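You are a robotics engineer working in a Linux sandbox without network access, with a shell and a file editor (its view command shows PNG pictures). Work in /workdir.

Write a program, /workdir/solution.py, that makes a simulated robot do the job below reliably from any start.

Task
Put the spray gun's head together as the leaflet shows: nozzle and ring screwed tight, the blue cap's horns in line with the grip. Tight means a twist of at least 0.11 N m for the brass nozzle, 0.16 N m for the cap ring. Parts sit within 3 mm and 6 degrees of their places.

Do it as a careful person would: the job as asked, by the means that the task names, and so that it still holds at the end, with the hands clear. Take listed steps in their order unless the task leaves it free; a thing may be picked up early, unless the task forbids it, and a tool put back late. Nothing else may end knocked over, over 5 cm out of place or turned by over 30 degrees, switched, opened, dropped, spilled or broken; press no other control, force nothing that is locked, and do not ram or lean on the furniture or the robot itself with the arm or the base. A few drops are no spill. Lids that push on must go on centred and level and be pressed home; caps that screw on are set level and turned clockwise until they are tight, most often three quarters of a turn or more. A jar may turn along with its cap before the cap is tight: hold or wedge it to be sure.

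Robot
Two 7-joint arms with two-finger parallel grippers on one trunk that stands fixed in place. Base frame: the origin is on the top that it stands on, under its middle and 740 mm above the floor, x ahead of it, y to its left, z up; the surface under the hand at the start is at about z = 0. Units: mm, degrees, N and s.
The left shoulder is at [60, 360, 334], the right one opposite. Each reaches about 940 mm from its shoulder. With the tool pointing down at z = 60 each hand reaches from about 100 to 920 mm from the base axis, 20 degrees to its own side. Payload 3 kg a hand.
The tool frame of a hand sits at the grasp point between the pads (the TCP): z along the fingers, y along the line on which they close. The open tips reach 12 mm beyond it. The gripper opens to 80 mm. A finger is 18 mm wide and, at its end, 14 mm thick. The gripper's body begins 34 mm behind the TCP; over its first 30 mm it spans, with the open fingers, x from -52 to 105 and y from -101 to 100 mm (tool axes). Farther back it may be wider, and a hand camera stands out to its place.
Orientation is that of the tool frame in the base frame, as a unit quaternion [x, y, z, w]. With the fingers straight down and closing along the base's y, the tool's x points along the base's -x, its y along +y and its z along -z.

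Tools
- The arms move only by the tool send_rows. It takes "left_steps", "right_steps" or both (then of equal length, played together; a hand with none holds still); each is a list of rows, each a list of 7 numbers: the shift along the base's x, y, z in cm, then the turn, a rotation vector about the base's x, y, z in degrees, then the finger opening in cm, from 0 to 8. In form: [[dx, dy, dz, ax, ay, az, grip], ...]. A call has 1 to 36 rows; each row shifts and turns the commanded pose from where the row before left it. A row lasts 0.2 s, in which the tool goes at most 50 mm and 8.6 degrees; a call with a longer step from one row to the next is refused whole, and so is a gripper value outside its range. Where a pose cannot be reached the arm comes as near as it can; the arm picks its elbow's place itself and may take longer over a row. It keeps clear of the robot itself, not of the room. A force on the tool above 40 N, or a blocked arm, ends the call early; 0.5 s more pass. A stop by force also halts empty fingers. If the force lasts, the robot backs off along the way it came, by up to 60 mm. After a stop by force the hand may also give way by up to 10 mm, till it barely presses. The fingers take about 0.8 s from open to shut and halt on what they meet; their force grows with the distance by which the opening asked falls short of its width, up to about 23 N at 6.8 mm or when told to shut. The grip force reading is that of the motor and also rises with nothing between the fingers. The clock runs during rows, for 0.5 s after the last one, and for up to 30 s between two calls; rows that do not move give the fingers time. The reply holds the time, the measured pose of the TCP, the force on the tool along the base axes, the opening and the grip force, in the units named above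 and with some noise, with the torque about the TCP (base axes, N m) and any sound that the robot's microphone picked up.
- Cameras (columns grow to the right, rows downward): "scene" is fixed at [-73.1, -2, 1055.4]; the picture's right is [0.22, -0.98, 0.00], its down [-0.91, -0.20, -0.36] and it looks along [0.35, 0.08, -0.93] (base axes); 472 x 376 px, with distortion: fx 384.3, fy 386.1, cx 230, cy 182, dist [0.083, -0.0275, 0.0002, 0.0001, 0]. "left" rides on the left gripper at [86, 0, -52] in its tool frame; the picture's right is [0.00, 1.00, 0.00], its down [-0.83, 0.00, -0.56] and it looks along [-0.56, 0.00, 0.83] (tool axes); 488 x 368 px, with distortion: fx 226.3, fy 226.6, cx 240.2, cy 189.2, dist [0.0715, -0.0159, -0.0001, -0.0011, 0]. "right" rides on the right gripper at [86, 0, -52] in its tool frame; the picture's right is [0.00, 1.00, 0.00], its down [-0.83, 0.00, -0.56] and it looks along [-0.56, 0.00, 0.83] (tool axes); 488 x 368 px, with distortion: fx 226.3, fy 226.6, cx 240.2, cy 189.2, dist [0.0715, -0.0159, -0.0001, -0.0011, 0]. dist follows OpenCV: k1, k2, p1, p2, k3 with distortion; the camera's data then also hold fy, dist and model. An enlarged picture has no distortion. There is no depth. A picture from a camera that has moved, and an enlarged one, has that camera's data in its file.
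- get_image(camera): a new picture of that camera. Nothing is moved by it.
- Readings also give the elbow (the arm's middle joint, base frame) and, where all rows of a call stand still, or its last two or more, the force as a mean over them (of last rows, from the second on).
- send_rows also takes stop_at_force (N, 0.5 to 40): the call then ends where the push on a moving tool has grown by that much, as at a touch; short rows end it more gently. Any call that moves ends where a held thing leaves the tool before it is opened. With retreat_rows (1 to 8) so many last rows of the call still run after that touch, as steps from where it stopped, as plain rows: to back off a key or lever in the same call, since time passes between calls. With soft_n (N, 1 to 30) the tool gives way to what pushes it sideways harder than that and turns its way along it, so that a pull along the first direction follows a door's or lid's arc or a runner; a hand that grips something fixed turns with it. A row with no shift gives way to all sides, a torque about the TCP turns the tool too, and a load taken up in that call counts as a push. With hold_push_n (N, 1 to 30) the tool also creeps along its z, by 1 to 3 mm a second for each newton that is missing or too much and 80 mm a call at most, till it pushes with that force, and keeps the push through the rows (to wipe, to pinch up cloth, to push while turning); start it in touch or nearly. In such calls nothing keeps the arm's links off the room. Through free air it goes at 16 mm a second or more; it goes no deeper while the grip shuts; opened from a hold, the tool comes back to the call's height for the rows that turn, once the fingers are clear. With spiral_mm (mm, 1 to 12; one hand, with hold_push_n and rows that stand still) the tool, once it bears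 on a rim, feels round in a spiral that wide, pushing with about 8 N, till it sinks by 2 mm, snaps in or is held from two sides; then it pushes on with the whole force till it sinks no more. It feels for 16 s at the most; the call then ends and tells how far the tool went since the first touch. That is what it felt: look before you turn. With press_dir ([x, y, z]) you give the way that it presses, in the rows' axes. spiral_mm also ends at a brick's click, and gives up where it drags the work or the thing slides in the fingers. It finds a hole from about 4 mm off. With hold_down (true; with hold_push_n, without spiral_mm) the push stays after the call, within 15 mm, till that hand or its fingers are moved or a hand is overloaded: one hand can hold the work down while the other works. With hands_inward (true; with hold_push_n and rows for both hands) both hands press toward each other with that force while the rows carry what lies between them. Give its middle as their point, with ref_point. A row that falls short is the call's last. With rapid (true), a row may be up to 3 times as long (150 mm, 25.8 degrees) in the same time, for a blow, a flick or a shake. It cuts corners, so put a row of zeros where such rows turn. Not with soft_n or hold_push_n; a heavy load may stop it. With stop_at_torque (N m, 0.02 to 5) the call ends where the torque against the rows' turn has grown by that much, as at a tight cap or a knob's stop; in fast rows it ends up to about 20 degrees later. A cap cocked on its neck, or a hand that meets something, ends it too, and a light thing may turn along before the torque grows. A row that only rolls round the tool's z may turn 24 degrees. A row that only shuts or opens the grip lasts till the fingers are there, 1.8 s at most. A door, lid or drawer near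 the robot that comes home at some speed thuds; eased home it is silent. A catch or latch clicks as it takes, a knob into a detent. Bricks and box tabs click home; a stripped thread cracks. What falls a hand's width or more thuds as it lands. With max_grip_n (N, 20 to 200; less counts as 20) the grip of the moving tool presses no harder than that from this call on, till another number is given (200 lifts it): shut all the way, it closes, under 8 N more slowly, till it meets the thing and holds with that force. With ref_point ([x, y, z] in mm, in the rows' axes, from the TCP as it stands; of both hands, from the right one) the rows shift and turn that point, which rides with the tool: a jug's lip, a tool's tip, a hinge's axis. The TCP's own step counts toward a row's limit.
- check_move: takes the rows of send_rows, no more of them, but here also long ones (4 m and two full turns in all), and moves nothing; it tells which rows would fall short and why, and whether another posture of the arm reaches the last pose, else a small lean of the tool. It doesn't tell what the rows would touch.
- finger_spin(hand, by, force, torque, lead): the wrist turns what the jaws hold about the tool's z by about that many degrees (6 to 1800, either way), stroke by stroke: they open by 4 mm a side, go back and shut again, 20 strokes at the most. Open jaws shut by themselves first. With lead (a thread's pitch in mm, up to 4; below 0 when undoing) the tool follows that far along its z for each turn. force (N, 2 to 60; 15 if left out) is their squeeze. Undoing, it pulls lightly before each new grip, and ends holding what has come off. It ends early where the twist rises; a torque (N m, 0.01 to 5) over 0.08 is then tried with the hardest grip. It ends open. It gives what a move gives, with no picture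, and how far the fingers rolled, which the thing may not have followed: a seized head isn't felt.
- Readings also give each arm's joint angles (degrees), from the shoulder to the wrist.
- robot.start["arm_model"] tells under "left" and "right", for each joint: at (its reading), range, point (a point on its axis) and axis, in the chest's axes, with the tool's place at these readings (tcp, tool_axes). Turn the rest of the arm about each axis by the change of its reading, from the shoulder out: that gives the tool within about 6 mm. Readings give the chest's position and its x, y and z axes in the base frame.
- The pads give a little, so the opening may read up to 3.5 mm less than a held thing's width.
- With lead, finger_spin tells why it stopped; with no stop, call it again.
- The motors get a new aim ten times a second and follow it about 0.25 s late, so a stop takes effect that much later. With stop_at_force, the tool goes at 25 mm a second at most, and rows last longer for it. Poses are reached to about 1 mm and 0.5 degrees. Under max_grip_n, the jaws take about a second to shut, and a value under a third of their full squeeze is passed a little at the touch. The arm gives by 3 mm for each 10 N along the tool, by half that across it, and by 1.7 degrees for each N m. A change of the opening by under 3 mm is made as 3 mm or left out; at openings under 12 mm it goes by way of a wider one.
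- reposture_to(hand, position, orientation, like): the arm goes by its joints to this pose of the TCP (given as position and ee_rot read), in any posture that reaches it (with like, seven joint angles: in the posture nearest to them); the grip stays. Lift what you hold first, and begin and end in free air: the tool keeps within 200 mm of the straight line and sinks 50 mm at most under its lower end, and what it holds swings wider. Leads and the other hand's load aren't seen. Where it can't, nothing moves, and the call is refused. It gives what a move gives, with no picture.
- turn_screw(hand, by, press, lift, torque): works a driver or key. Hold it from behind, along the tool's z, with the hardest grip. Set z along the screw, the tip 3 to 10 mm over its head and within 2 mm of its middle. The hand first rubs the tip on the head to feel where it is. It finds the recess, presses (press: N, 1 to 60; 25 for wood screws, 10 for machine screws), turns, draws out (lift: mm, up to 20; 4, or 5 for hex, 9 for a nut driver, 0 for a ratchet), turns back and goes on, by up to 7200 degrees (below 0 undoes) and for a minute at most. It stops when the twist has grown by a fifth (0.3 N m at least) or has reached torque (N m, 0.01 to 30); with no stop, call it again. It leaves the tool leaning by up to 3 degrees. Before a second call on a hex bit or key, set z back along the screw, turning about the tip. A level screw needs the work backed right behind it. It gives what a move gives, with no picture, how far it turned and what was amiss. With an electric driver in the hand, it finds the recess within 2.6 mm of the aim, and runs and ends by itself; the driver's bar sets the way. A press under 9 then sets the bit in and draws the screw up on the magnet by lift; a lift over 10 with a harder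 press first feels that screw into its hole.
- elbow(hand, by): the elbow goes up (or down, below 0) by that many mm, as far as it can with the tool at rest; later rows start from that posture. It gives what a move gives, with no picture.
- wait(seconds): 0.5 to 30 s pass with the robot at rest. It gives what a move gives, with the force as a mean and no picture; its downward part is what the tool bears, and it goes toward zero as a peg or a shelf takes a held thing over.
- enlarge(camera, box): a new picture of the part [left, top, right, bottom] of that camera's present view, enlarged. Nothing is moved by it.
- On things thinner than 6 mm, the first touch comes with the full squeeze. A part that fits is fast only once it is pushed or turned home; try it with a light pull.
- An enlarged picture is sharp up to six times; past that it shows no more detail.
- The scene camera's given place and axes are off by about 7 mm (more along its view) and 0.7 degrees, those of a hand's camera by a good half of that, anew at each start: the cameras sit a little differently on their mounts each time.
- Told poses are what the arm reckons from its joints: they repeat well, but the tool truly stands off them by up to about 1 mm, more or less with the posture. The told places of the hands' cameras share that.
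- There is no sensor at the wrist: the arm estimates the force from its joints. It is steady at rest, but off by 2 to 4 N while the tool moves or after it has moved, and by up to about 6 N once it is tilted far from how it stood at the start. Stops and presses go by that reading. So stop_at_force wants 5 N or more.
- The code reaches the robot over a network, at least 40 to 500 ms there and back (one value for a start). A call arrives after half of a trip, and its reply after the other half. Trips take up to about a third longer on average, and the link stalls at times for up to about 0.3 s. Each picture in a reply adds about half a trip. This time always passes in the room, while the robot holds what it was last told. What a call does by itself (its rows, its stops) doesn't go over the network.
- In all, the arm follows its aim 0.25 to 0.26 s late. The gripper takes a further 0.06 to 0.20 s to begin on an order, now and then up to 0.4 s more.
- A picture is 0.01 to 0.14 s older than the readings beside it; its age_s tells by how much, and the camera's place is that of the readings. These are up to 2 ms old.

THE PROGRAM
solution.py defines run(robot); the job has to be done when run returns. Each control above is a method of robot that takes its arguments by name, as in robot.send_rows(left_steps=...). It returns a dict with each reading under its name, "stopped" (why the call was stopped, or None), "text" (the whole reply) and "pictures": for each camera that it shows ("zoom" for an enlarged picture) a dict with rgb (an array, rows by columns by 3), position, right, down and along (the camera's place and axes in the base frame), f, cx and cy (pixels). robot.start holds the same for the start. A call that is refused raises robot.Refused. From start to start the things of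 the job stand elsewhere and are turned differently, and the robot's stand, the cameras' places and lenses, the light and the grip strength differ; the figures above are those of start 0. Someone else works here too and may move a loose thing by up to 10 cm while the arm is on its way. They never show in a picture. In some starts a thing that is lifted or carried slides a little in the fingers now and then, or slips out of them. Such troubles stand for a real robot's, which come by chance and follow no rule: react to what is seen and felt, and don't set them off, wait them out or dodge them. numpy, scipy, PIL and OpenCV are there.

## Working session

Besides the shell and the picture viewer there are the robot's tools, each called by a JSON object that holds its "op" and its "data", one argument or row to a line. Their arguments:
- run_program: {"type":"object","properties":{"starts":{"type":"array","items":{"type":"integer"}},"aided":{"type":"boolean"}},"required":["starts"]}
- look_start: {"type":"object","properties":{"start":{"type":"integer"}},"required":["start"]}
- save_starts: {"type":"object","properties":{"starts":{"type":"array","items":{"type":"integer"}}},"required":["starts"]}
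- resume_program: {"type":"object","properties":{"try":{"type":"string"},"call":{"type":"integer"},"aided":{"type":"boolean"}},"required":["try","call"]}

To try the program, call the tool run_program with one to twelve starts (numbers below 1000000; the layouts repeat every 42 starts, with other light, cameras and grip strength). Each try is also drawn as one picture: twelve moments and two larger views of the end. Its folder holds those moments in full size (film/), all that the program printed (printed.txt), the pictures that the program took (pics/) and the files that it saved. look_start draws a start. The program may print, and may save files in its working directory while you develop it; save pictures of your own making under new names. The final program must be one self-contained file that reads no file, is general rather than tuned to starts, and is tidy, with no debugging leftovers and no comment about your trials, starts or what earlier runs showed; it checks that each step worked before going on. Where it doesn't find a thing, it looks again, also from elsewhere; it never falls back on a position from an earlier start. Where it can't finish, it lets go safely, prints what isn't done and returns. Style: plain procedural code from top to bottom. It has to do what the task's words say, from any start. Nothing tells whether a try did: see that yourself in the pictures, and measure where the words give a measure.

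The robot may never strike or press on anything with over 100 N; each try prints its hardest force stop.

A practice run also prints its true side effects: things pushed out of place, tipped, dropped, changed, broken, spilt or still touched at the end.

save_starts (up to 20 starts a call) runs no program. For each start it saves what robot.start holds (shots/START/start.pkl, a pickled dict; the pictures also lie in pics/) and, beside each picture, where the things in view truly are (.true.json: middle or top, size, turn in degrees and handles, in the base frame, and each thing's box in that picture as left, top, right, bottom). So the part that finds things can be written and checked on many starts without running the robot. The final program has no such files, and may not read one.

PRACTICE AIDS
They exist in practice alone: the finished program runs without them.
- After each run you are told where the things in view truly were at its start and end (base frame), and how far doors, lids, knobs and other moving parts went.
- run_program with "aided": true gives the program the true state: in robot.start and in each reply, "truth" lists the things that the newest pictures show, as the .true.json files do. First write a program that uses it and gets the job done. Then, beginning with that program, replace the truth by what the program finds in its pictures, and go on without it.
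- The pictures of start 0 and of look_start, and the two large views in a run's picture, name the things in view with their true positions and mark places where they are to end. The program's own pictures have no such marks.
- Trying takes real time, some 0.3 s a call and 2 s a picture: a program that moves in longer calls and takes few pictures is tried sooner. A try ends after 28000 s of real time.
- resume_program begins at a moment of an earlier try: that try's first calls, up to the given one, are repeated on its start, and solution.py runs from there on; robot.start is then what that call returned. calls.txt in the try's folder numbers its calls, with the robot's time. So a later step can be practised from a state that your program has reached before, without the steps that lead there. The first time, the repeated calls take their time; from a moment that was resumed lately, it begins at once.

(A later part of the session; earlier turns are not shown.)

```bash
cd /workdir && cat src/c_fit.py src/d_move.py
```

```text
# ---------------------------------------------------------------- shapes and their edges in a picture

def make_shape(outline, rims, blocks=(), lines=(), round_=True):
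    """A turned body with the closed outline [(radius, z), ...], plus convex blocks.

    rims are the corners of the outline that show as circles, lines further straight edges.
    """
    outline = np.array(outline, float)
    height, radius = outline[:, 1].max(), outline[:, 0].max()
    bottom = outline[:, 1].min()
    solid = np.zeros((int((height - bottom) * 10) + 21, int(radius * 10) + 21), np.uint8)
    both = np.vstack([outline, outline[::-1] * [-1, 1]]) if outline[0, 0] == 0 else outline
    cv2.fillPoly(solid, [np.int32(np.round((both - [0, bottom]) * 10 + [0, 10]))], 1)
    lines, planes, hull = list(lines), [], []
    for corners in blocks:
        planes.append(ConvexHull(corners).equations)
        hull += list(corners)
        for k in range(4):
            lines += [(corners[k], corners[k + 4]), (corners[k + 4], corners[(k + 1) % 4 + 4])]
    around = np.radians(np.arange(0, 360, 15))
    hull = np.array(hull + [(r * np.cos(a), r * np.sin(a), z)
                            for r, z in outline[ConvexHull(np.vstack([outline, outline * [-1, 1]])).vertices % len(outline)]
                            for a in around])
    return SimpleNamespace(outline=outline, rims=outline[list(rims)], solid=cv2.erode(solid, np.ones((5, 5), np.uint8)),
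                           bottom=bottom, planes=planes, lines=np.array(lines, float).reshape(-1, 2, 3),
                           hull=np.unique(hull.round(2), axis=0), radius=radius, height=hull[:, 2].max(), round=round_)


def wire_shape(lines):
    """A shape that is only some straight edges."""
    return make_shape([(0, 0), (0.1, 0), (0, 0.1)], (), lines=lines, round_=False)


def top_rim(low, high):
    """The four upper edges of a box."""
    corners = [(x, y, high[2]) for x, y in (low[:2], (low[0], high[1]), high[:2], (high[0], low[1]))]
    return wire_shape(list(zip(corners, corners[1:] + corners[:1])))


def horn(side):
    return np.array([(x, side * y, z) for z, inner, outer in ((24.0, 6.0, 12.0), (35.8, 9.4, 11.8))
                     for x, y in ((-3.5, inner), (3.5, inner), (3.5, outer), (-3.5, outer))])


SHAPES = {
    "seal": make_shape([(6.2, 0.3), (7, 0), (8.9, 0), (9.25, 0.35), (9.25, 8.6), (8.85, 9), (6.95, 9), (6.2, 8.3)],
                       (0, 3, 4, 5, 6, 7)),
    "nozzle": make_shape([(0, 16), (6.1, 10), (6.1, 0), (9.6, 0), (9.6, 10.5), (8.9, 11), (2.1, 21.7), (1.7, 24), (0, 24)],
                         (2, 3, 4, 7)),
    "baffle": make_shape([(10.25, 0), (16.45, 0), (16.45, 8.3), (15.8, 9), (10.9, 9), (10.25, 8.1)], (0, 1, 2, 4, 5)),
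    "cap": make_shape([(3.9, 22), (10.5, 19), (10.5, 0), (16.45, 0), (16.45, 3), (13.45, 3), (13.45, 22.3), (12, 24), (3.9, 24)],
                      (2, 3, 4, 5, 7, 8), (horn(1), horn(-1)), round_=False),
    "ring": make_shape([(14, 18), (18.3, 18), (18.3, 0), (22.2, 0), (22.2, 19), (21, 21), (14.8, 21), (14, 20.2)],
                       (2, 3, 4, 5, 7)),
    "head": make_shape([(0, -40), (18.95, -40), (18.95, -16), (18.95, -14), (18, -13), (18, -1), (17, 0), (6, 0), (6, 15),
                        (4.6, 16), (1.2, 16), (1.2, 22.5), (0.5, 27), (0, 27)], (2, 6, 9)),
    "board": top_rim(-BOARD_SIZE / 2, BOARD_SIZE / 2),
}


# Edges of an open finger's pad that the hand's own camera sees; y counts from the pad's face.
PAD_EDGES = np.array([[(8.75, 9.4, -4.1), (8.75, 9.4, 7.3)], [(-6.2, 8, -5.5), (7.2, 8, -5.5)],
                      [(-8.75, 1, -5.1), (-8.75, 7, -5.1)], [(8.25, 2, 10.4), (8.25, 7.5, 10.4)],
                      [(-8.75, 0, -4.4), (-8.75, 0, -0.1)]])
# Boxes that cover a finger: half its width, from and to which y beyond the pad's face, from and to which z.
FINGER_BOXES = ((9.5, -0.3, 15, -6.2, 11.6), (12, 7, 30, -40, -5))


def inside(shape, points):
    rows = np.clip((points[..., 2] - shape.bottom) * 10 + 10.5, 0, shape.solid.shape[0] - 1).astype(int)
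    columns = np.minimum(np.hypot(points[..., 0], points[..., 1]) * 10 + 0.5, shape.solid.shape[1] - 1).astype(int)
    within = shape.solid[rows, columns] > 0
    for planes in shape.planes:
        within |= (points @ planes[:, :3].T + planes[:, 3]).max(-1) < -0.2
    return within


def hidden(shape, points, eye):
    """Which points the shape hides from the eye; all in the shape's frame."""
    reach = np.r_[0.6:6:0.6, 6:50:1.5]
    return inside(shape, points[:, None] + unit(eye - points)[:, None] * reach[:, None]).any(1)


def shape_edges(shape, eye, spacing):
    """Points on the edges that the eye sees, with the edges' directions; in the shape's frame."""
    points, tangents, lines = [], [], list(shape.lines)
    for radius, z in shape.rims:
        a = np.linspace(0, 2 * np.pi, max(int(2 * np.pi * radius / spacing), 6), endpoint=False)
        points.append(np.c_[radius * np.cos(a), radius * np.sin(a), np.full_like(a, z)])
        tangents.append(np.c_[-np.sin(a), np.cos(a), 0 * a])
    distance, bearing = max(np.hypot(eye[0], eye[1]), 1e-6), np.arctan2(eye[1], eye[0])
    for (r0, z0), (r1, z1) in zip(shape.outline, shape.outline[1:]):
        if z1 - z0 > 1.5:
            grazing = (r0 + (r1 - r0) / (z1 - z0) * (eye[2] - z0)) / distance
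            for a in bearing + np.arccos(grazing) * np.array([1, -1]) if abs(grazing) < 1 else ():
                lines.append([(r * np.cos(a), r * np.sin(a), z) for r, z in ((r0, z0), (r1, z1))])
    for a, b in np.array(lines).reshape(-1, 2, 3):
        count = int(np.linalg.norm(b - a) / spacing) + 1
        points.append(a + np.outer((np.arange(count) + 0.5) / count, b - a))
        tangents.append(np.tile(unit(b - a), (count, 1)))
    points, tangents = np.vstack(points), np.vstack(tangents)
    seen = ~hidden(shape, points, eye)
    return points[seen], tangents[seen]


def behind_box(points, eye, low, high):
    """Which points a box hides from the eye."""
    way = eye - points
    way = np.where(np.abs(way) < 1e-6, 1e-6, way)
    a, b = (np.minimum(low, high) - points) / way, (np.maximum(low, high) - points) / way
    enter, leave = np.minimum(a, b).max(-1), np.maximum(a, b).min(-1)
    return (enter < leave) & (leave > 0) & (enter < 1)


def behind_fingers(view, points):
    if view.tool is None:
        return np.zeros(points.shape[:-1], bool)
    points, eye, half = local(points, view.tool), local(view.pose[0], view.tool), view.width / 2
    return np.any([behind_box(points, eye, (-x, side * (half + inner), near), (x, side * (half + outer), far))
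                   for side in (1, -1) for x, inner, outer, near, far in FINGER_BOXES], 0)


def make_view(picture, pose, tool=None, width=80.0):
    """A picture without distortion, taken from the given camera pose."""
    rgb, focal = np.asarray(picture["rgb"]), float(picture["f"])
    lens = np.array([[focal, 0, picture["cx"]], [0, picture.get("fy", focal), picture["cy"]], [0, 0, 1]], float)
    if "dist" in picture:
        plain = lens.copy()
        plain[1, 1] = focal
        rgb = cv2.undistort(rgb, lens, np.array(picture["dist"], float), None, plain)
    return SimpleNamespace(rgb=rgb, focal=focal, centre=lens[:2, 2], pose=pose, tool=tool, width=width, slopes=None,
                           blurred={}, size=np.array(rgb.shape[1::-1]))


def project(view, points, pose=None):
    seen = local(np.asarray(points, float), pose or view.pose)
    return view.centre + view.focal * seen[..., :2] / np.maximum(seen[..., 2:], 1.0)


def rays(view, pixels):
    flat = (np.asarray(pixels, float) - view.centre) / view.focal
    return np.concatenate([flat, np.ones(flat.shape[:-1] + (1,))], -1) @ view.pose[1].T


def on_level(view, pixels, height):
    way = rays(view, pixels)
    return view.pose[0] + way * (height - view.pose[0][2]) / np.minimum(way[..., 2:], -1e-3)


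def in_picture(view, pixels, border=3):
    return np.all((pixels >= border) & (pixels < view.size - border), -1)


def sample(image, pixels):
    count = pixels[..., 0].size
    flat = np.resize(pixels.astype(np.float32), (count // 1024 + 1, 1024, 2))
    values = cv2.remap(image, flat, None, cv2.INTER_LINEAR, borderMode=cv2.BORDER_REPLICATE)
    return values.reshape((-1,) + image.shape[2:])[:count].reshape(pixels.shape[:-1] + image.shape[2:])


def slopes(view):
    """Per pixel: the colour gradient's products xx, xy and yy, in units of a faint edge."""
    if view.slopes is None:
        smooth = cv2.GaussianBlur(np.sqrt(view.rgb.astype(np.float32) + 4), (0, 0), 1.1)
        dx, dy = cv2.Sobel(smooth, -1, 1, 0) / 8, cv2.Sobel(smooth, -1, 0, 1) / 8
        products = np.dstack([(dx * dx).sum(2), (dx * dy).sum(2), (dy * dy).sum(2)])
        view.slopes = products / max(12 * np.median(products[..., 0] + products[..., 2]), 0.005)
    return view.slopes


def across(products, normals):
    """Edge strength across the normals less that along them, and the whole strength."""
    xx, xy, yy = np.moveaxis(products, -1, 0)
    nx, ny = np.moveaxis(normals, -1, 0)
    return (xx - yy) * (nx * nx - ny * ny) + 4 * xy * nx * ny, xx + yy


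def visible_edges(view, shape, pose, spacing, covers=()):
    """Edge points (in the shape's frame) that show in the view, their pixels and normals there."""
    points, tangents = shape_edges(shape, local(view.pose[0], pose), spacing)
    world = pose[0] + points @ pose[1].T
    pixels = project(view, world)
    along = unit(project(view, world + 0.05 * tangents @ pose[1].T) - pixels)
    keep = in_picture(view, pixels) & ~behind_fingers(view, world)
    for cover, cover_pose in covers:
        keep &= ~hidden(cover, local(world, cover_pose), local(view.pose[0], cover_pose))
    return points[keep], pixels[keep], along[keep, ::-1] * [1, -1]


def edge_scores(view, pixels, normals, blur):
    """How well each stack of pixels lies on edges across the normals, give or take blur pixels."""
    blur = max(round(blur), 1)
    if blur not in view.blurred:
        products = slopes(view)
        strength = products[..., :1] + products[..., 2:]
        view.blurred[blur] = cv2.GaussianBlur(products / (strength + 3), (0, 0), blur) * (1 + blur / 2)
    strength = across(sample(view.blurred[blur], pixels), normals)[0]
    return (np.clip(strength, -0.2, 1) * in_picture(view, pixels)).mean(-1)


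def grid(*axes):
    return np.stack(np.meshgrid(*axes, indexing="ij"), -1).reshape(-1, len(axes))


def span(reach, step):
    return np.linspace(-reach, reach, 2 * int(np.ceil(reach / step)) + 1)


def shift_scores(view, shape, pose, shifts, blur, count=90, covers=()):
    """How well the shape's edges show under each shift of the pose, give or take blur mm."""
    points, _, normals = visible_edges(view, shape, pose, blur, covers)
    if len(points) < 10:
        return np.zeros(len(shifts))
    some = np.linspace(0, len(points) - 1, min(count, len(points))).astype(int)
    pixels = project(view, pose[0] + points[some] @ pose[1].T + shifts[:, None])
    return edge_scores(view, pixels, normals[some], blur * view.focal / np.linalg.norm(pose[0] - view.pose[0]))


def best_shift(view, shape, pose, shifts, blur, count=90, covers=()):
    """The pose under that shift with which the shape's edges show best, and its score."""
    scores = shift_scores(view, shape, pose, shifts, blur, count, covers)
    return shifted(pose, shifts[scores.argmax()]), scores.max()


def match_edges(view, pixels, normals, reach):
    """For each model pixel, how far along its normal the best edge lies, and how good that is."""
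    steps = np.arange(-np.ceil(reach) - 1, np.ceil(reach) + 1.1, 0.5)
    strength, whole = across(sample(slopes(view), pixels[:, None] + normals[:, None] * steps[:, None]), normals[:, None])
    quality = np.maximum(strength, 0) ** 2 / (whole + 1e-6) / (whole + 1)
    peak = np.zeros_like(quality, bool)
    peak[:, 1:-1] = (strength[:, 1:-1] >= strength[:, :-2]) & (strength[:, 1:-1] > strength[:, 2:])
    merit = peak * quality * np.maximum(strength, 0) ** 0.15 * np.exp(-0.5 * (steps / (0.7 * reach)) ** 2)
    rows, best = np.arange(len(pixels)), np.clip(merit.argmax(1), 1, len(steps) - 2)
    before, at, after = (strength[rows, best + k] for k in (-1, 0, 1))
    offset = steps[best] + 0.25 * np.clip((after - before) / np.maximum(2 * at - before - after, 1e-6), -1, 1)
    return offset, quality[rows, best] * peak[rows, best]


def fit_edges(staging, spread, reaches=(3.0, 2.0, 1.2, 0.8, 0.5, 0.4), covers=(), spacing=0.8):
    """Adjust some numbers till the shapes' edges lie on those of the pictures.

    staging(numbers) lists (view, camera pose, shape, pose); the numbers start at zero and are
    trusted to about spread. Returns them and, per entry, the share of edges that was found.
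    """
    spread = np.asarray(spread, float)
    numbers = np.zeros(len(spread))
    for reach in reaches:
        matches, shares = [], []
        for view, camera, shape, pose in staging(numbers):
            slopes(view)
            view = SimpleNamespace(**{**vars(view), "pose": camera})
            points, pixels, normals = visible_edges(view, shape, pose, spacing, covers)
            if len(points) < 10:
                return numbers, np.zeros(1)
            scale = view.focal / np.linalg.norm(pose[0] - camera[0])
            offset, quality = match_edges(view, pixels, normals, max(reach * scale, 2.0))
            matches.append((points, pixels + normals * offset[:, None], normals, quality, max(0.4 * reach * scale, 0.7)))
            shares.append(np.mean(quality * (np.abs(offset) < max(0.4 * scale, 1.3))))

        def misses(values):
            return np.concatenate([np.sum((project(view, pose[0] + m[0] @ pose[1].T, camera) - m[1]) * m[2], 1) / m[4]
                                   for (view, camera, _, pose), m in zip(staging(values), matches)])

        miss = misses(numbers)
        jacobian = np.stack([(misses(numbers + 0.01 * e) - miss) / 0.01 for e in np.eye(len(numbers))], 1)
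        quality, step = np.concatenate([m[3] for m in matches]), np.zeros(len(numbers))
        for _ in range(6):
            weighted = jacobian.T * quality / (1 + (miss + jacobian @ step) ** 2) / 4
            step = -np.linalg.solve(weighted @ jacobian + np.diag(spread ** -2), weighted @ miss + numbers / spread ** 2)
        numbers = numbers + step
    return numbers, np.array(shares)


def nudged(pose, numbers, pivot=0.0):
    """The pose shifted by numbers[:3] and turned by numbers[3:] about its own axes, at a height on its z."""
    rotation = pose[1] @ turn(numbers[3:6])
    return pose[0] + numbers[:3] + pivot * (pose[1][:, 2] - rotation[:, 2]), rotation


def fit_pose(views, shape, pose, shift=(10, 10, 10), tilt=15.0, covers=(), **options):
    """Refine a pose from the edges in the views; returns it and the share of edges found."""
    def staging(numbers):
        return [(view, view.pose, shape, nudged(pose, numbers, shape.height / 2)) for view in views]

    numbers, shares = fit_edges(staging, [*shift, tilt, tilt, 0.01 if shape.round else 20], covers=covers, **options)
    return nudged(pose, numbers, shape.height / 2), shares.mean()


# ---------------------------------------------------------------- moving and taking pictures

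STILL = np.zeros(3), np.zeros(3)


def act(w, control, **arguments):
    w.reading = getattr(w.robot, control)(**arguments)
    return w.reading


def tool_pose(w, hand):
    return np.array(w.reading[hand + "_position"], float), Rotation.from_quat(w.reading[hand + "_ee_rot"]).as_matrix()


def width_of(w, hand):
    return w.reading[hand + "_width"]


def holding(w, hand):
    return hand in w.held and width_of(w, hand) > 2


def got_through(w, hand):
    """Whether the last move ran to its end. One that ended because the part slipped out is a setback."""
    if not w.reading["stopped"]:
        return True
    if hand in w.held:
        act(w, "wait", seconds=0.5)
        if not holding(w, hand):
            raise Setback("it has slipped out of the fingers")
    return False


def send(w, hand, steps, **options):
    """Play (shift, turn) steps with the present grip order; tells whether all were played.

    The arm stops within a millimetre of its aim, and rows add to that aim, so track is kept of it.
    """
    rows = [[*map(float, np.divide(shift, 10)), *map(float, spin), float(w.grip[hand]) / 10] for shift, spin in steps]
    act(w, "send_rows", **{hand + "_steps": rows}, **options)
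    position, shift = tool_pose(w, hand)[0], np.sum([shift for shift, _ in steps], 0)
    if w.reading["stopped"]:
        shift = unit(shift) * (unit(shift) @ (position - w.aim[hand]))
    miss = position - w.aim[hand] - shift
    w.aim[hand] = position - miss * (0 if np.linalg.norm(miss) > 2 or "hold_push_n" in options else 0.9)
    return got_through(w, hand)


def slide(w, hand, shift, spin=(0, 0, 0), step=25.0, rest=0, **options):
    """Shift and turn the tool along a straight line; tells whether it got through."""
    count = int(max(np.linalg.norm(shift) / step, np.linalg.norm(spin) / 7)) + 1
    steps = [(np.divide(shift, count), np.divide(spin, count))] * count + [STILL] * rest
    return all(send(w, hand, steps[first:first + 36], **options) for first in range(0, len(steps), 36))


def slide_to(w, hand, pose, **options):
    """Go straight to the pose; tells whether the tool arrived."""
    through = slide(w, hand, pose[0] - w.aim[hand], rotvec(pose[1] @ tool_pose(w, hand)[1].T), **options)
    position, rotation = tool_pose(w, hand)
    return through and np.linalg.norm(pose[0] - position) < 2.5 and np.linalg.norm(rotvec(pose[1] @ rotation.T)) < 2


def set_grip(w, hand, width):
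    w.grip[hand] = float(np.clip(width, 0, 80))
    if width > 0:
        w.held.pop(hand, None)
    send(w, hand, [STILL])
    return width_of(w, hand)


def riding_balls(w, hand):
    """The fingers, and a ball round whatever they hold."""
    balls = finger_balls(width_of(w, hand))
    return np.vstack([balls, [[0, 0, 6, 26]]]) if hand in w.held else balls


def reposture(w, hand, joints):
    """Go straight to a posture by the joints; tells whether the arm set out."""
    arm = w.arms[hand]
    position, rotation = tool_poses(arm, joint_motions(arm, joints[None]))
    try:
        act(w, "reposture_to", hand=hand, position=position[0].tolist(),
            orientation=Rotation.from_matrix(rotation[0]).as_quat().tolist(), like=joints.tolist())
    except w.robot.Refused:
        line = np.linspace(joints_of(w, hand), joints, 12)  #DBG
        print('   refused', hand, joints.round(), 'own', own_slack(w, hand, line)[1].round()[[0, -1]], own_slack(w, hand, line)[1].min().round(), 'partner', partner_slack(w, hand, line, joints_of(w, other(hand))).round()[[0, -1]], partner_slack(w, hand, line, joints_of(w, other(hand))).min().round())  #DBG
        return False
    reached = tool_pose(w, hand)[0]
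    w.aim[hand] = position[0] if np.linalg.norm(position[0] - reached) < 1.5 else reached
    return True


def travel(w, hand, goal):
    """Take the arm to a posture by a free route; tells whether it arrived. It backs off whatever it meets."""
    extra = riding_balls(w, hand)
    route = joint_route(w, hand, goal, extra, 0) or joint_route(w, hand, goal, extra, 25)
    for posture in route or ():
        pieces = int(np.max(np.abs(posture - joints_of(w, hand)) / [50, 50, 50, 50, 70, 70, 170])) + 1
        for joints in np.linspace(joints_of(w, hand), posture, pieces + 1)[1:]:
            before = joints_of(w, hand)
            if not reposture(w, hand, joints):
                return False
            if not got_through(w, hand):
                w.arms[hand].blocked.append(joints_of(w, hand) + 8 * unit(joints - before))
                reposture(w, hand, before)
                return False
    if route is None: print('NO ROUTE', hand, joints_of(w, hand), goal)  #DBG
    return route is not None


def crowding(slack, least):
    """What it costs to come near the robot itself, which the arm refuses to do below the least slack."""
    return np.where(slack > least, 4 * np.maximum(1 - slack / 20, 0) ** 2, np.inf)


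def free_rests(w, hand):
    return own_slack(w, hand, REST_POSTURES)[0] > 0


def rest_for(w, hand, joints):
    """For each stack of postures, the other arm's resting posture that leaves it most room, and a cost."""
    flat, present = joints.reshape(-1, 7), joints_of(w, other(hand))
    slack = np.array([partner_slack(w, hand, flat, rest).reshape(joints.shape[:-1]).min(-1) for rest in REST_POSTURES])
    cost = np.where(free_rests(w, other(hand)), [0, 0.6, 0.3], np.inf) + (np.abs(REST_POSTURES - present).max(1) > 12)
    cost = cost[:, None] + crowding(slack, -30)
    return cost.argmin(0), cost.min(0)


def rise(w, hand, height):
    """Lift the hand straight up, as far as that touches nothing."""
    position, rotation = tool_pose(w, hand)
    rises = np.linspace(0, height, 11)
    balls = place_balls(np.vstack([HAND_BALLS, riding_balls(w, hand)]), position + np.outer(rises, EZ), rotation)
    gap = np.minimum(gun_gap(w, balls), room_gap(w, balls))
    free = np.cumprod(gap > min(gap[0] - 1, 4)) > 0
    slide(w, hand, EZ * rises[free][-1], rest=1, stop_at_force=20)


def park(w, hand, rest=0):
    """Take the arm to a resting posture, the given one if it can; tells whether it got to one."""
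    order = [rest, rest, rest - 1, rest - 2]
    for goal in REST_POSTURES[order][free_rests(w, hand)[order]]:
        if np.abs(joints_of(w, hand) - goal).max() < 12 or travel(w, hand, goal):
            return True
        rise(w, hand, 50)
    return False


def reach_options(w, hand, paths, costs=0.0):
    """Ways for the arm to pass through each path, a list of tool poses, cheapest first.

    An option holds the path's index and last pose, the joints at its first pose and the other arm's resting posture.
    """
    arm = w.arms[hand]
    joints, owners, cost = postures(w, hand, [path[-1] for path in paths])
    stack, good = [joints], np.ones(len(joints), bool)
    for k in range(len(paths[0]) - 2, -1, -1) if len(joints) else ():
        joints, reached = solve_joints(arm, np.array([paths[i][k][0] for i in owners]),
                                       np.array([paths[i][k][1] for i in owners]), joints, 8, 0.0)
        good &= reached & (np.abs(joints - stack[-1]).max(1) < 60)
        stack.append(joints)
    stack, owners, cost = np.stack(stack[::-1], 1)[good], owners[good], cost[good]
    if not len(stack):
        return []
    room, own = (slack.reshape(stack.shape[:2]).min(1) for slack in own_slack(w, hand, stack.reshape(-1, 7)))
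    rest, rest_cost = rest_for(w, hand, stack)
    costs = costs + np.array([failure_cost(w, hand, path[-1]) for path in paths])
    risk = crowding(own, -7) + np.where(room > -6, 2 * np.clip(1 - room / 20, 0, 1) - np.minimum(room, 0), np.inf)
    cost = cost + rest_cost + costs[owners] + risk + travel_cost(stack[:, 0], joints_of(w, hand))
    return [SimpleNamespace(hand=hand, index=owners[k], pose=paths[owners[k]][-1], joints=stack[k, 0], rest=rest[k], cost=cost[k])
            for k in np.argsort(cost) if np.isfinite(cost[k])]


def failure_cost(w, hand, pose):
    """Poses like those that did not work out before are tried last."""
    return 10 * sum(old_hand == hand and np.linalg.norm(old[0] - pose[0]) < 25 and np.linalg.norm(rotvec(old[1] @ pose[1].T)) < 28
                    for old_hand, old in w.failures)


def take_option(w, options, tries=5):
    """Travel to the cheapest of the options that can be got to, and return it."""
    for _ in range(tries):
        if not options:
            break
        option = min(options, key=lambda option: option.cost)
        park(w, other(option.hand), option.rest)
        if hasattr(option, "grip") and abs(w.grip[option.hand] - option.grip.opening) > 3:
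            set_grip(w, option.hand, option.grip.opening)
        if travel(w, option.hand, option.joints):
            return option
        w.failures.append((option.hand, option.pose))
        rise(w, option.hand, 30)
        options = [rest for rest in options if rest.hand != option.hand or np.abs(rest.joints - option.joints).max() > 25]
        for rest in options:
            if rest.hand == option.hand:
                rest.cost += 2 + 3 * (np.abs(rest.joints - option.joints)[:5].max() < 20)
    return None


def free_options(w, hand, poses, costs=0.0):
    """Options for reaching those of the poses that lie well in free air."""
    balls = np.vstack([HAND_BALLS, riding_balls(w, hand)])
    placed = place_balls(balls, np.array([p[0] for p in poses]), np.array([p[1] for p in poses]))
    free = np.minimum(ground_gap(w, placed) - 35, np.minimum(gun_gap(w, placed), room_gap(w, placed)) - 8) > 0
    return reach_options(w, hand, [[p] for p in poses], costs + np.where(free, 0, np.inf))


def travel_cost(a, b):
    return np.linalg.norm((a - b) * [1, 1, 1, 1, 0.6, 0.6, 0.3], axis=-1) / 60


def told_pose(picture):
    axes = np.array([picture["right"], picture["down"], picture["along"]], float).T
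    return np.array(picture["position"], float), Rotation.from_matrix(axes).as_matrix()


def view_of(w, camera, picture):
    told = told_pose(picture)
    if camera not in HANDS:
        return make_view(picture, told)
    tool = compose(told, inverse(w.told_mount[camera]))
    return make_view(picture, compose(tool, w.mount[camera]), tool, width_of(w, camera))


def wide_view(w, camera):
    return view_of(w, camera, w.robot.get_image(camera=camera)["pictures"][camera])


def enlarged(w, camera, middle, half_height):
    """An enlarged view round a pixel of the camera's whole picture."""
    size = np.array(w.lens[camera]["rgb"].shape[1::-1], float)
    half = size / size[1] * np.clip(half_height, size[1] / 13, size[1] / 2)
    middle = np.clip(middle, half, size - half)
    box = np.r_[middle - half, middle + half].round().astype(int).tolist()
    return view_of(w, camera, w.robot.enlarge(camera=camera, box=box)["pictures"]["zoom"])


def camera_pose(w, camera):
    return compose(tool_pose(w, camera), w.mount[camera]) if camera in HANDS else told_pose(w.lens[camera])


def close_view(w, camera, points, margin):
    """An enlarged view that holds the points, with a margin in mm round them."""
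    lens, seen = w.lens[camera], local(np.atleast_2d(points), camera_pose(w, camera))
    depth = np.maximum(seen[:, 2:], 30)
    flat = seen[:, :2] / depth
    flat *= 1 + lens.get("dist", [0])[0] * np.sum(flat ** 2, 1, keepdims=True)
    pixels, border = [lens["cx"], lens["cy"]] + lens["f"] * flat, lens["f"] * margin / depth
    low, high = (pixels - border).min(0), (pixels + border).max(0)
    return enlarged(w, camera, (low + high) / 2, np.max((high - low) * [0.76, 1]) / 2)


def viewing_pose(w, hand, point, distance, yaw, lean, offside=0.0):
    """The tool pose that has the point at this distance, offside degrees toward the fingers from the camera's axis."""
    rotation, (eye, axes) = leaning(yaw, lean), w.mount[hand]
    return point - rotation @ (eye + distance * axes @ turn(-EX * offside) @ EZ), rotation


def make_world(robot):
    """What is known of the robot and the room.

    parts holds the poses of the loose parts in the base frame, seated those of the parts on
    the head in the gun's frame, and held, by hand, the pose of a carried part in the tool.
    """
    start = robot.start
    w = SimpleNamespace(robot=robot, reading=start, arms={hand: make_arm(start, hand) for hand in HANDS},
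                        grip={hand: 80.0 for hand in HANDS}, aim={}, lens=dict(start["pictures"]), told_mount={}, mount={},
                        board=None, gun=None, leaflet=None, wood_yellowness=None, stack_top=27.0, stack_radius=6.0,
                        parts={}, seated={}, held={}, last_seen={}, failures=[], fitters={})
    act(w, "wait", seconds=1)
    for hand in HANDS:
        w.aim[hand] = tool_pose(w, hand)[0]
        w.lens[hand] = robot.get_image(camera=hand)["pictures"][hand]
        w.mount[hand] = w.told_mount[hand] = compose(inverse(tool_pose(w, hand)), told_pose(w.lens[hand]))
    return w
```

```bash
cd /workdir && cat src/e_look.py
```

```text
# ---------------------------------------------------------------- finding things

def measure_mount(w, hand):
    """Find how the hand's camera really sits, from the open fingers' pads in its picture."""
    origin, told = (np.zeros(3), np.eye(3)), w.told_mount[hand]
    pads = wire_shape([(edge + [0, 40, 0]) * [1, side, 1] for edge in PAD_EDGES for side in (1, -1)])
    position, rotation = tool_pose(w, hand)
    views = [close_view(w, hand, position + side * 45 * rotation[:, 1], 27) for side in (1, -1)]
    shifts = grid(span(12, 0.8), span(12, 0.8), span(24, 1.6)) @ told[1].T
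    scores = 0
    for view in views:
        view.pose, view.tool = told, None
        points, _, normals = visible_edges(view, pads, origin, 2.0)
        scores += edge_scores(view, project(view, points - shifts[:, None]), normals, 3)
    rough = shifted(told, shifts[scores.argmax()])
    numbers, shares = fit_edges(lambda x: [(view, nudged(rough, x), pads, origin) for view in views],
                                [5, 5, 5, 0.25, 0.25, 0.25], (1.0, 0.6, 0.4, 0.3), spacing=0.4)
    if shares.min() > 0.5:
        w.mount[hand] = nudged(rough, numbers)
    return shares.min() > 0.5


def look_down(w, point, hands=HANDS, height=520.0):
    """Bring a hand's camera high over the point; returns that hand, or None."""
    options = []
    for hand in hands:
        choices = grid([0, -30, 30, -60, 60, -90, 90, 180], [-32, -20], [0, 50, -50])
        poses = [viewing_pose(w, hand, point, height + rise, yaw, lean, -32 - lean) for yaw, lean, rise in choices]
        options += free_options(w, hand, poses, np.abs(choices - [0, -32, 0]) @ [0.03, 0.05, 0.02])
    option = take_option(w, options)
    return option and option.hand


def calibrate_camera(w, hand):
    """Measure the camera's mount, against another background if the pads do not show well."""
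    for x, y in ((320, 0), (250, 150), (250, -150)):
        if measure_mount(w, hand):
            return
        look_down(w, np.array([x, y, 0.0]), [hand])
    raise Trouble(f"the {hand} camera does not show its own fingers")


def planar(pose, x, y, yaw):
    return pose[0] + [x, y, 0], turn(EZ * yaw) @ pose[1]


def channels(view):
    """The logarithms of the red, green and blue pictures."""
    return np.moveaxis(np.log(cv2.GaussianBlur(view.rgb.astype(np.float32), (0, 0), 0.8) + 10), 2, 0)


def yellowness(view):
    red, green, blue = channels(view)
    return np.minimum(red, green) - blue


def largest_patch(mask):
    """The pixels (column, row) of the mask's largest patch."""
    count, labels, stats, _ = cv2.connectedComponentsWithStats(cv2.morphologyEx(np.uint8(mask), cv2.MORPH_OPEN, np.ones((3, 3))))
    return np.argwhere(labels == 1 + stats[1:, -1].argmax())[:, ::-1] if count > 1 else np.zeros((0, 2))


def wood_in(view):
    red, _, blue = channels(view)
    return red - blue > np.median(red - blue) + 0.29


def find_board(view):
    """The pose of the wooden board, as far as it shows, and whether all of it does."""
    points = on_level(view, largest_patch(wood_in(view)), BOARD_SIZE[2])
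    if len(points) < 1500:
        return None, False
    middle, size, yaw = cv2.minAreaRect(np.float32(points[:, :2]))
    yaw = (yaw + 90 * (size[0] > size[1]) + 90) % 180 - 90
    rough = np.array([*middle, BOARD_SIZE[2] / 2]), turn(EZ * yaw)
    numbers, shares = fit_edges(lambda x: [(view, view.pose, SHAPES["board"], planar(rough, *x))], [15, 15, 3], (16, 10, 6, 5), spacing=6)
    return planar(rough, *numbers), shares[0] > 0.4 and np.abs(sorted(size) - BOARD_SIZE[:2]).max() < 45


def leaflet_pose(x, y, yaw):
    return np.array([x, y, 0.0]), turn(EZ * yaw) @ turn(EY * LEAFLET_LEAN)


def find_leaflet(view, board):
    """The pose of the leaflet behind the board, from where its pale face begins; or None."""
    half, height = LEAFLET_SIZE[0] / 2, LEAFLET_SIZE[1]
    rim = np.array([(0, y, 0) for y in np.linspace(-half + 10, half - 10, 20)]
                   + [(0, side * half, z) for side in (1, -1) for z in np.linspace(10, height / 2, 10)])
    inward = np.array([EZ] * 20 + [-EY] * 10 + [EY] * 10)
    light = np.dstack(channels(view))
    blocked = behind_fingers(view, on_level(view, grid(range(view.size[1]), range(view.size[0]))[:, ::-1], 0))
    usable = cv2.erode(np.float32(~blocked.reshape(view.size[::-1]) & view.rgb.any(2)), np.ones((7, 7)))
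    best = np.array([board[0][0] + 220, board[0][1], 0])
    for reach, step, depth in (((130, 420, 30), (5, 10, 3), 7), ((8, 14, 3), (1, 2, 0.5), 3)):
        trials = best + grid(*map(span, reach, step))
        rotations = turn(trials[:, 2:] * EZ) @ turn(EY * LEAFLET_LEAN)
        within, beyond = (project(view, (trials * [1, 1, 0])[:, None] + (rim + side * depth * inward) @ rotations.transpose(0, 2, 1))
                          for side in (1, -1))
        rise = (sample(light, within) - sample(light, beyond)).min(-1)
        scores = (np.clip(rise / 0.25, -1, 1) * sample(usable, within) * sample(usable, beyond)).mean(1)
        best = trials[scores.argmax()]
    return leaflet_pose(*best) if scores.max() > 0.3 else None


def find_gun(w, hand, view):
    """The pose of the gun's head over its stand's plate, or None."""
    plate = top_rim(*PLATE)
    middle, shifts = w.board[0] * [1, 1, 0] + EZ * HEAD_HEIGHT, grid(span(70, 5), span(180, 5), [0]) @ w.board[1].T
    rough = max((best_shift(view, plate, (middle - 40 * turn(EZ * yaw) @ EY, turn(EZ * yaw)), shifts, 4.0, 60)
                 for yaw in range(0, 180, 4)), key=lambda found: found[1])[0]
    view = close_view(w, hand, rough[0] + rough[1] @ [0, 40, -70], 130)
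    numbers, shares = fit_edges(lambda x: [(view, view.pose, plate, planar(rough, *x))], [8, 8, 3], (8, 5, 3, 2), spacing=3)
    ends = [compose(planar(rough, *numbers), end) for end in ((np.zeros(3), np.eye(3)), (80 * EY, turn(EZ * 180)))]
    gun = max((best_shift(view, SHAPES["head"], end, grid(span(6, 1), span(6, 1), [0]), 1.0) for end in ends),
              key=lambda found: found[1])[0]
    gun, share = fit_pose([close_view(w, hand, gun[0], 30)], SHAPES["head"], gun, (2, 2, 0.3), 0.01)
    return gun if min(shares[0], share) > 0.4 else None


def solid_corners(solid):
    if len(solid) == 2:
        return grid(*zip(*solid)).astype(float)
    a, b, radius = np.array(solid[0], float), np.array(solid[1], float), solid[2]
    rim = turn(np.outer(np.arange(0, 360, 30), EZ)) @ EX * radius * 1.04 @ swing(EZ, b - a).T
    return np.vstack([a + rim, b + rim])


def silhouette(view, points):
    """Which pixels the convex hull of the points covers, as far as it lies in front of the camera."""
    mask = np.zeros(view.rgb.shape[:2], np.uint8)
    depth = local(points, view.pose)[:, 2:] - 15
    front = depth[:, 0] > 0
    if front.any():
        share = depth[front] / (depth[front] - depth[~front, None])
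        cuts = points[front] + (points[~front, None] - points[front]) * share
        pixels = project(view, np.vstack([points[front], cuts.reshape(-1, 3)]))
        corners = cv2.convexHull(np.float32(pixels))
        frame = np.float32([(-9, -9), (view.size[0] + 9, -9), view.size + 9, (-9, view.size[1] + 9)])
        area, shown = cv2.intersectConvexConvex(corners, frame)
        if area > 0:
            cv2.fillConvexPoly(mask, np.int32(np.round(shown)), 1)
    return mask > 0


def open_ground(w, view):
    """Which pixels show the board or the table, rather than the gun, the leaflet or the robot."""
    base = np.zeros(3), np.eye(3)
    things = [(base, MAST_SOLIDS), (w.gun, GUN_SOLIDS + [((0, 0, 0), (0, 0, w.stack_top), w.stack_radius + 3)])]
    things += [(base, foot_solids(arm)) for arm in w.arms.values()] + [(w.board, OFF_THE_TABLE)]
    if w.leaflet is not None:
        half = LEAFLET_SIZE[0] / 2 + 3
        things.append((w.leaflet, [((0, -half, -2), (1, half, LEAFLET_SIZE[1]))]))
    if view.tool is not None:
        things.append((view.tool, [((-x, side * (view.width / 2 + inner), near), (x, side * (view.width / 2 + outer), far))
                                   for side in (1, -1) for x, inner, outer, near, far in FINGER_BOXES]))
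    covered = np.any([silhouette(view, pose[0] + solid_corners(solid) @ pose[1].T) for pose, solids in things for solid in solids], 0)
    return cv2.erode(np.uint8(view.rgb.any(2) & ~covered), np.ones((5, 5), np.uint8))


def standing_out(image, scale, size):
    """By how much things up to this size in mm rise above their surroundings."""
    shrink = min(1.5 / scale, 1)
    wide, narrow = (np.ones((2 * int(scale * shrink * across / 2) + 1,) * 2, np.uint8) for across in (62, size))
    rim = max(len(wide), len(narrow))
    small = np.pad(cv2.resize(image, None, fx=shrink, fy=shrink, interpolation=cv2.INTER_AREA), rim, "edge")
    ground = cv2.morphologyEx(cv2.morphologyEx(small, cv2.MORPH_CLOSE, wide), cv2.MORPH_OPEN, narrow)
    return image - cv2.resize(ground[rim:-rim, rim:-rim], image.shape[::-1])


def likeness(w, view, name, scale):
    """Per pixel, from 0 to 1: how much it looks like the part, at scale pixels to the mm."""
    red, green, blue = channels(view)
    if name == "seal":
        value = standing_out(np.minimum(red, blue), scale, 36) / 0.2 - 0.1 - 5 * np.maximum(np.abs(red - blue) - 0.2, 0)
    elif name == "nozzle":
        value = (yellowness(view) - w.wood_yellowness - 0.06) / 0.15
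    elif name == "ring":
        value = standing_out(-np.maximum(red, blue), scale, 70) / 0.3 - 0.2 - 2 * np.abs(red - blue)
    else:
        value = (red - green - 0.4 if name == "baffle" else blue - red - 0.3) / 0.2
    return np.clip(value, 0, 1)


def sightings(w, view, name):
    """Places in the view that look like the part: (strength, point), the likeliest first."""
    nearest = on_level(view, view.size / 2, 15.0)
    scale = view.focal / local(nearest, view.pose)[2]
    strength = cv2.GaussianBlur(likeness(w, view, name, scale) * open_ground(w, view), (0, 0), 0.75 * scale * SHAPES[name].radius)
    found = []
    for _ in range(3):
        _, peak, _, pixel = cv2.minMaxLoc(strength)
        point = on_level(view, pixel, 15.0)
        if peak > 0.1 and beside_board(w, point) < 330:
            found.append((peak, point))
        cv2.circle(strength, pixel, int(scale * 2.6 * SHAPES[name].radius), 0, -1)
    return found


def settled(w, name, pose, eye):
    """The pose moved along the line of sight till the part rests on the board or the table."""
    hull = pose[0] + SHAPES[name].hull @ pose[1].T
    lowest = hull[:, 2].min()
    level = ground_level(w, hull[hull[:, 2] < lowest + 4].mean(0), 3)
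    way = middle_of(name, pose) - eye
    return shifted(pose, way * (level - lowest) / way[2])


def lying_ways(name):
    """Rotations in which the part may lie: on a face, on its side or across the board's edge."""
    axes = [(tilt, heading) for tilt, first in ((17, 0), (30, 15), (43, 0)) for heading in range(first, 360, 30)]
    for tilt in RESTING_TILTS[name]:
        axes += [(tilt, heading) for heading in range(0, 1 if tilt % 180 == 0 else 180 if name in REVERSIBLE else 360, 12)]
    return [turn(EZ * heading) @ turn(EY * tilt) @ turn(EZ * roll)
            for tilt, heading in axes for roll in ((0,) if SHAPES[name].round else range(0, 180, 30))]


def unsupported(w, name, pose):
    """Whether the part could not stay in this pose, since it leans on nothing."""
    tilt = tilt_of(pose)
    resting = np.abs(np.array(RESTING_TILTS[name]) - (min(tilt, 180 - tilt) if name in REVERSIBLE else tilt)).min() < 8
    return not resting and np.ptp(ground_level(w, pose[0] + SHAPES[name].hull @ pose[1].T * 1.15, 0)) == 0


def recognise(w, view, name, point, rotations):
    """The pose of the part near the point, from these rough rotations; None if it is not there."""
    shape, eye = SHAPES[name], view.pose[0]
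    scale = view.focal / np.linalg.norm(point - eye)
    shown = open_ground(w, view) * silhouette(view, point + grid(*[(-shape.radius - 17, shape.radius + 17)] * 2, [-15, 15])) > 0
    alike = likeness(w, view, name, scale) * shown
    shifts = grid(span(10, 1.25), span(10, 1.25), [0])

    def colours(pose):
        """How much of the outline the part's colour fills, and how much of that colour the outline holds."""
        within = alike[shown & silhouette(view, pose[0] + shape.hull @ pose[1].T)]
        return within.sum() / max(len(within), 1), within.sum() / max(alike.sum(), 1)

    def merit(found):
        pose, edges = found
        return edges + np.dot(colours(pose), (0.5, 1.5)) - 0.15 * (unsupported(w, name, pose) or tilt_of(pose) > 135)

    def refined(pose):
        give = 15 if tilt_of(pose) > 5 else 4
        for reaches, lift in (((2.5, 1.8, 1.2), 1.5), ((1.2, 0.8, 0.5, 0.4), 1.0 if give > 4 else 0.1)):
            pose, share = fit_pose([view], shape, settled(w, name, pose, eye), (5, 5, lift), give, reaches=reaches)
        return pose, share

    def guess(middle, rotation):
        return best_shift(view, shape, settled(w, name, (middle - rotation[:, 2] * shape.height / 2, rotation), eye), shifts, 1.0, 120)

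    fits = [refined(pose) for pose, _ in sorted((guess(point, rotation) for rotation in rotations), key=merit)[-8:]]
    pose, share = max(fits, key=merit)
    if share < 0.6:
        fits += [refined(guess(middle_of(name, pose), turn(10 * way) @ pose[1])[0]) for way in (EX, -EX, EY, -EY)]
        pose, share = max(fits, key=merit)
    fill, held = colours(pose)
    print('   recognise', name, middle_of(name, pose), round(tilt_of(pose)), np.round(np.array([share, fill, held]) * 100))  #DBG
    if name in REVERSIBLE and tilt_of(pose) > 90:
        pose = compose(pose, (EZ * shape.height, turn(EX * 180)))
    if tilt_of(pose) < 6:
        rotation = swing(pose[1][:, 2], EZ) @ pose[1]
        pose = middle_of(name, pose) - EZ * shape.height / 2, rotation
    return pose if share > 0.42 and fill > 0.25 and held > 0.55 else None


def spot_parts(w, hand, view, names):
    """Take a close look at whatever looks like one of these parts in the view, and note those that are."""
    for name in names:
        for _, point in sightings(w, view, name):
            pose = recognise(w, close_view(w, hand, point, 40), name, point, lying_ways(name))
            if pose:
                w.parts[name] = pose
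                break


def loose_parts(w):
    return [name for name in ORDER if name not in w.seated]


def survey(w):
    """Find the board, the leaflet, the gun and the loose parts from high above."""
    places = [np.array([310.0, y, 0]) for y in (0, -450, 450, -200, 200)]
    for _ in range(8):
        point = places.pop(0) if places else np.array([400.0, 0, 0])
        hand = look_down(w, point, height=540)
        view = hand and wide_view(w, hand)
        board, whole = find_board(view) if view else (None, False)
        if board is None:
            continue
        above = board[0] * [1, 1, 0] + 30 * EX
        if np.linalg.norm((above - point) * [2, 1, 1]) > 150:
            places.insert(0, above)
        elif whole:
            w.board, w.leaflet = board, find_leaflet(view, board)
            w.wood_yellowness = np.median(yellowness(view)[wood_in(view)])
            gun = find_gun(w, hand, view)
            if gun:
                w.gun = gun
                spot_parts(w, hand, view, loose_parts(w))
                return
            places.insert(0, above + np.array([-40, 40, 0]) * (1 if point[1] < above[1] + 20 else -1))
    raise Trouble("the gun is not to be seen")


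def forget(w, name):
    if name in w.parts:
        w.last_seen[name] = w.parts.pop(name)[0]


def search(w, name):
    """Look for a part, from over where it was and then from all round the board; tells whether it was found."""
    middle = w.board[0] * [1, 1, 0]
    places = [(0, 0, 540), (-90, 250, 420), (-90, -250, 420), (130, 220, 460), (130, -220, 460), (-110, 0, 400), (120, 0, 460),
              (50, 520, 500), (50, -520, 500)]
    forget(w, name)
    if name in w.last_seen:
        places.insert(0, (*(w.last_seen[name] - middle)[:2] * 0.7, 450))
    for x, y, height in places:
        hand = look_down(w, middle + [x, y, 0], height=height)
        if hand:
            spot_parts(w, hand, wide_view(w, hand), loose_parts(w))
            if name in w.parts:
                return True
    return False


def look_closely(w, hand, name):
    """Measure a part again, and the board's edge beside it; tells whether it was still there."""
    middle = middle_of(name, w.parts[name])
    view = close_view(w, hand, middle, SHAPES[name].radius + 24)
    pose = recognise(w, view, name, middle, [w.parts[name][1]] + lying_ways(name))
    if pose:
        w.parts[name] = pose
        numbers, shares = fit_edges(lambda x: [(view, view.pose, SHAPES["board"], planar(w.board, *x, 0))], [2, 2], (3, 2, 1.2),
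                                    [(SHAPES[name], pose)], 1.5)
        print('   board', numbers, shares)  #DBG
        if shares[0] > 0.5:
            w.board = planar(w.board, *numbers, 0)
    return pose is not None


def find_held(view, name, held):
    """The pose in the tool of the part between the fingers, and whether it has slid or swung; no pose if it does not show."""
    shape, spin = SHAPES[name], 0.01 if SHAPES[name].round else 8

    def moved(pose, numbers):
        pivot = middle_of(name, pose)
        swung = turn(numbers[3:5] @ np.eye(3)[:2])
        return compose(view.tool, (pivot + numbers[:3] + swung @ (pose[0] - pivot), swung @ pose[1] @ turn(EZ * numbers[5])))

    def refined(pitches, shifts, spread):
        rough = max((best_shift(view, shape, moved(held, np.array([0, 0, 0, 0, pitch, 0])), shifts @ view.tool[1].T, 0.7, 140)
                     for pitch in pitches), key=lambda guess: guess[1])[0]
        rough = compose(inverse(view.tool), rough)
        numbers, shares = fit_edges(lambda x: [(view, view.pose, shape, moved(rough, x))], spread, (1.5, 1.0, 0.6, 0.4), spacing=0.6)
        return shares[0], compose(inverse(view.tool), moved(rough, numbers))

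    kept = refined([0], np.zeros((1, 3)), [0.5, 0.3, 0.5, 0.7, 1.5, spin])
    loose = max((refined(pitch + span(8, 8), grid(span(9, 0.7), [0], span(10, 0.7)), [1.5, 0.3, 1.5, 1, 8, spin])
                 for pitch in span(48, 24)), key=lambda fit: fit[0])
    print('   held', name, held[0], *[f"| {p[0]} ax{p[1][:2, 2] * 57.3} y{np.degrees(np.arctan2(p[1][1,0],p[1][1,1])):.0f} {s:.2f}" for s, p in (kept, loose)])  #DBG
    share, pose = loose if loose[0] > kept[0] + 0.04 else kept
    return pose if share > 0.4 else None, share > kept[0]


def head_shapes(w, but=None):
    """The head and the parts that are on it: name, shape and pose."""
    return [("head", SHAPES["head"], w.gun)] + [(name, SHAPES[name], compose(w.gun, pose))
                                                 for name, pose in w.seated.items() if name != but]


def find_head(w, view, cover=None, but=None):
    """Measure again where the head is, with the parts on it; tells whether it shows where it should."""
    def covers(shift):
        return [(shape, shifted(pose, shift)) for _, shape, pose in head_shapes(w)] + ([cover] if cover else [])

    counts = np.array([len(visible_edges(view, shape, pose, 0.7, covers(0))[0]) for _, shape, pose in head_shapes(w, but)])
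    shown, weights = list(itertools.compress(head_shapes(w, but), counts > 45)), counts[counts > 45]
    if not shown:
        return False

    def refined(rough):
        def staging(numbers):
            return [(view, view.pose, shape, shifted(pose, rough + numbers[:3] + play))
                    for (_, shape, pose), play in zip(shown, numbers[3:].reshape(-1, 3))]

        spread = [1.5, 1.5, 0.3] + [play for name, _, _ in shown for play in PLAY[name]]
        numbers, shares = fit_edges(staging, spread, (1.2, 0.8, 0.5, 0.4), covers(rough), 0.5)
        return np.sum(shares * weights) / weights.sum(), rough + numbers[:3]

    shifts = grid(span(4.5, 0.5), span(4.5, 0.5), [0])
    scores = weights @ [shift_scores(view, shape, pose, shifts, 0.7, 120, covers(0)) for _, shape, pose in shown]
    share, shift = max(refined(np.zeros(3)), refined(shifts[scores.argmax()]), key=lambda fit: fit[0])
    print('   head', w.gun[0] + shift, shift, round(share, 2))  #DBG
    if share > 0.4:
        w.gun = shifted(w.gun, shift)
    return share > 0.4


def find_on_gun(w, view, name):
    """The pose, in the gun's frame, of a part that is on the head, well or askew; None if it does not show there."""
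    shape, covers = SHAPES[name], [(shape, pose) for _, shape, pose in head_shapes(w, name)]
    yaws, levels = [0] if shape.round else range(0, 180, 8), np.arange(HOME[name] - 2, 30, 0.6)

    def guess(rotations, shifts):
        return max((best_shift(view, shape, compose(w.gun, (np.zeros(3), rotation)), shifts, 0.7, 200, covers)
                    for rotation in rotations), key=lambda found: found[1])[0]

    def refined(pose, spread, give):
        return fit_pose([view], shape, pose, spread, give, covers, reaches=(1.2, 0.8, 0.5, 0.4), spacing=0.5)

    upright = guess([turn(EZ * yaw) for yaw in yaws], grid([0], [0], levels))
    pose, share = max((refined(shifted(upright, EZ * rise), (*PLAY[name][:2], 2), 0.3) for rise in span(0.9, 0.9)),
                      key=lambda fit: fit[1])
    if share < 0.5 or local(pose[0], w.gun)[2] > SET_ON[name] + 2:
        for heading in range(0, 360, 45):
            tilted = [turn(turn(EZ * heading) @ EX * tilt) @ turn(EZ * yaw) for tilt in (7, 15, 25) for yaw in yaws[::3]]
            askew = refined(guess(tilted, grid(span(4, 1), span(4, 1), levels[::2])), (1, 1, 2), 8)
            if askew[1] > max(share + 0.08, 0.5):
                pose, share = askew
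    scale = view.focal / np.linalg.norm(pose[0] - view.pose[0])
    within = likeness(w, view, name, scale)[silhouette(view, pose[0] + shape.hull @ pose[1].T)]
    coloured = name in ("seal", "ring") or within.sum() > 0.15 * len(within)
    pose = compose(inverse(w.gun), pose)
    print('   on gun', name, pose[0], rotvec(pose[1]), round(share, 2), round(float(within.mean()), 2))  #DBG
    return pose if share > 0.43 and coloured else None
```

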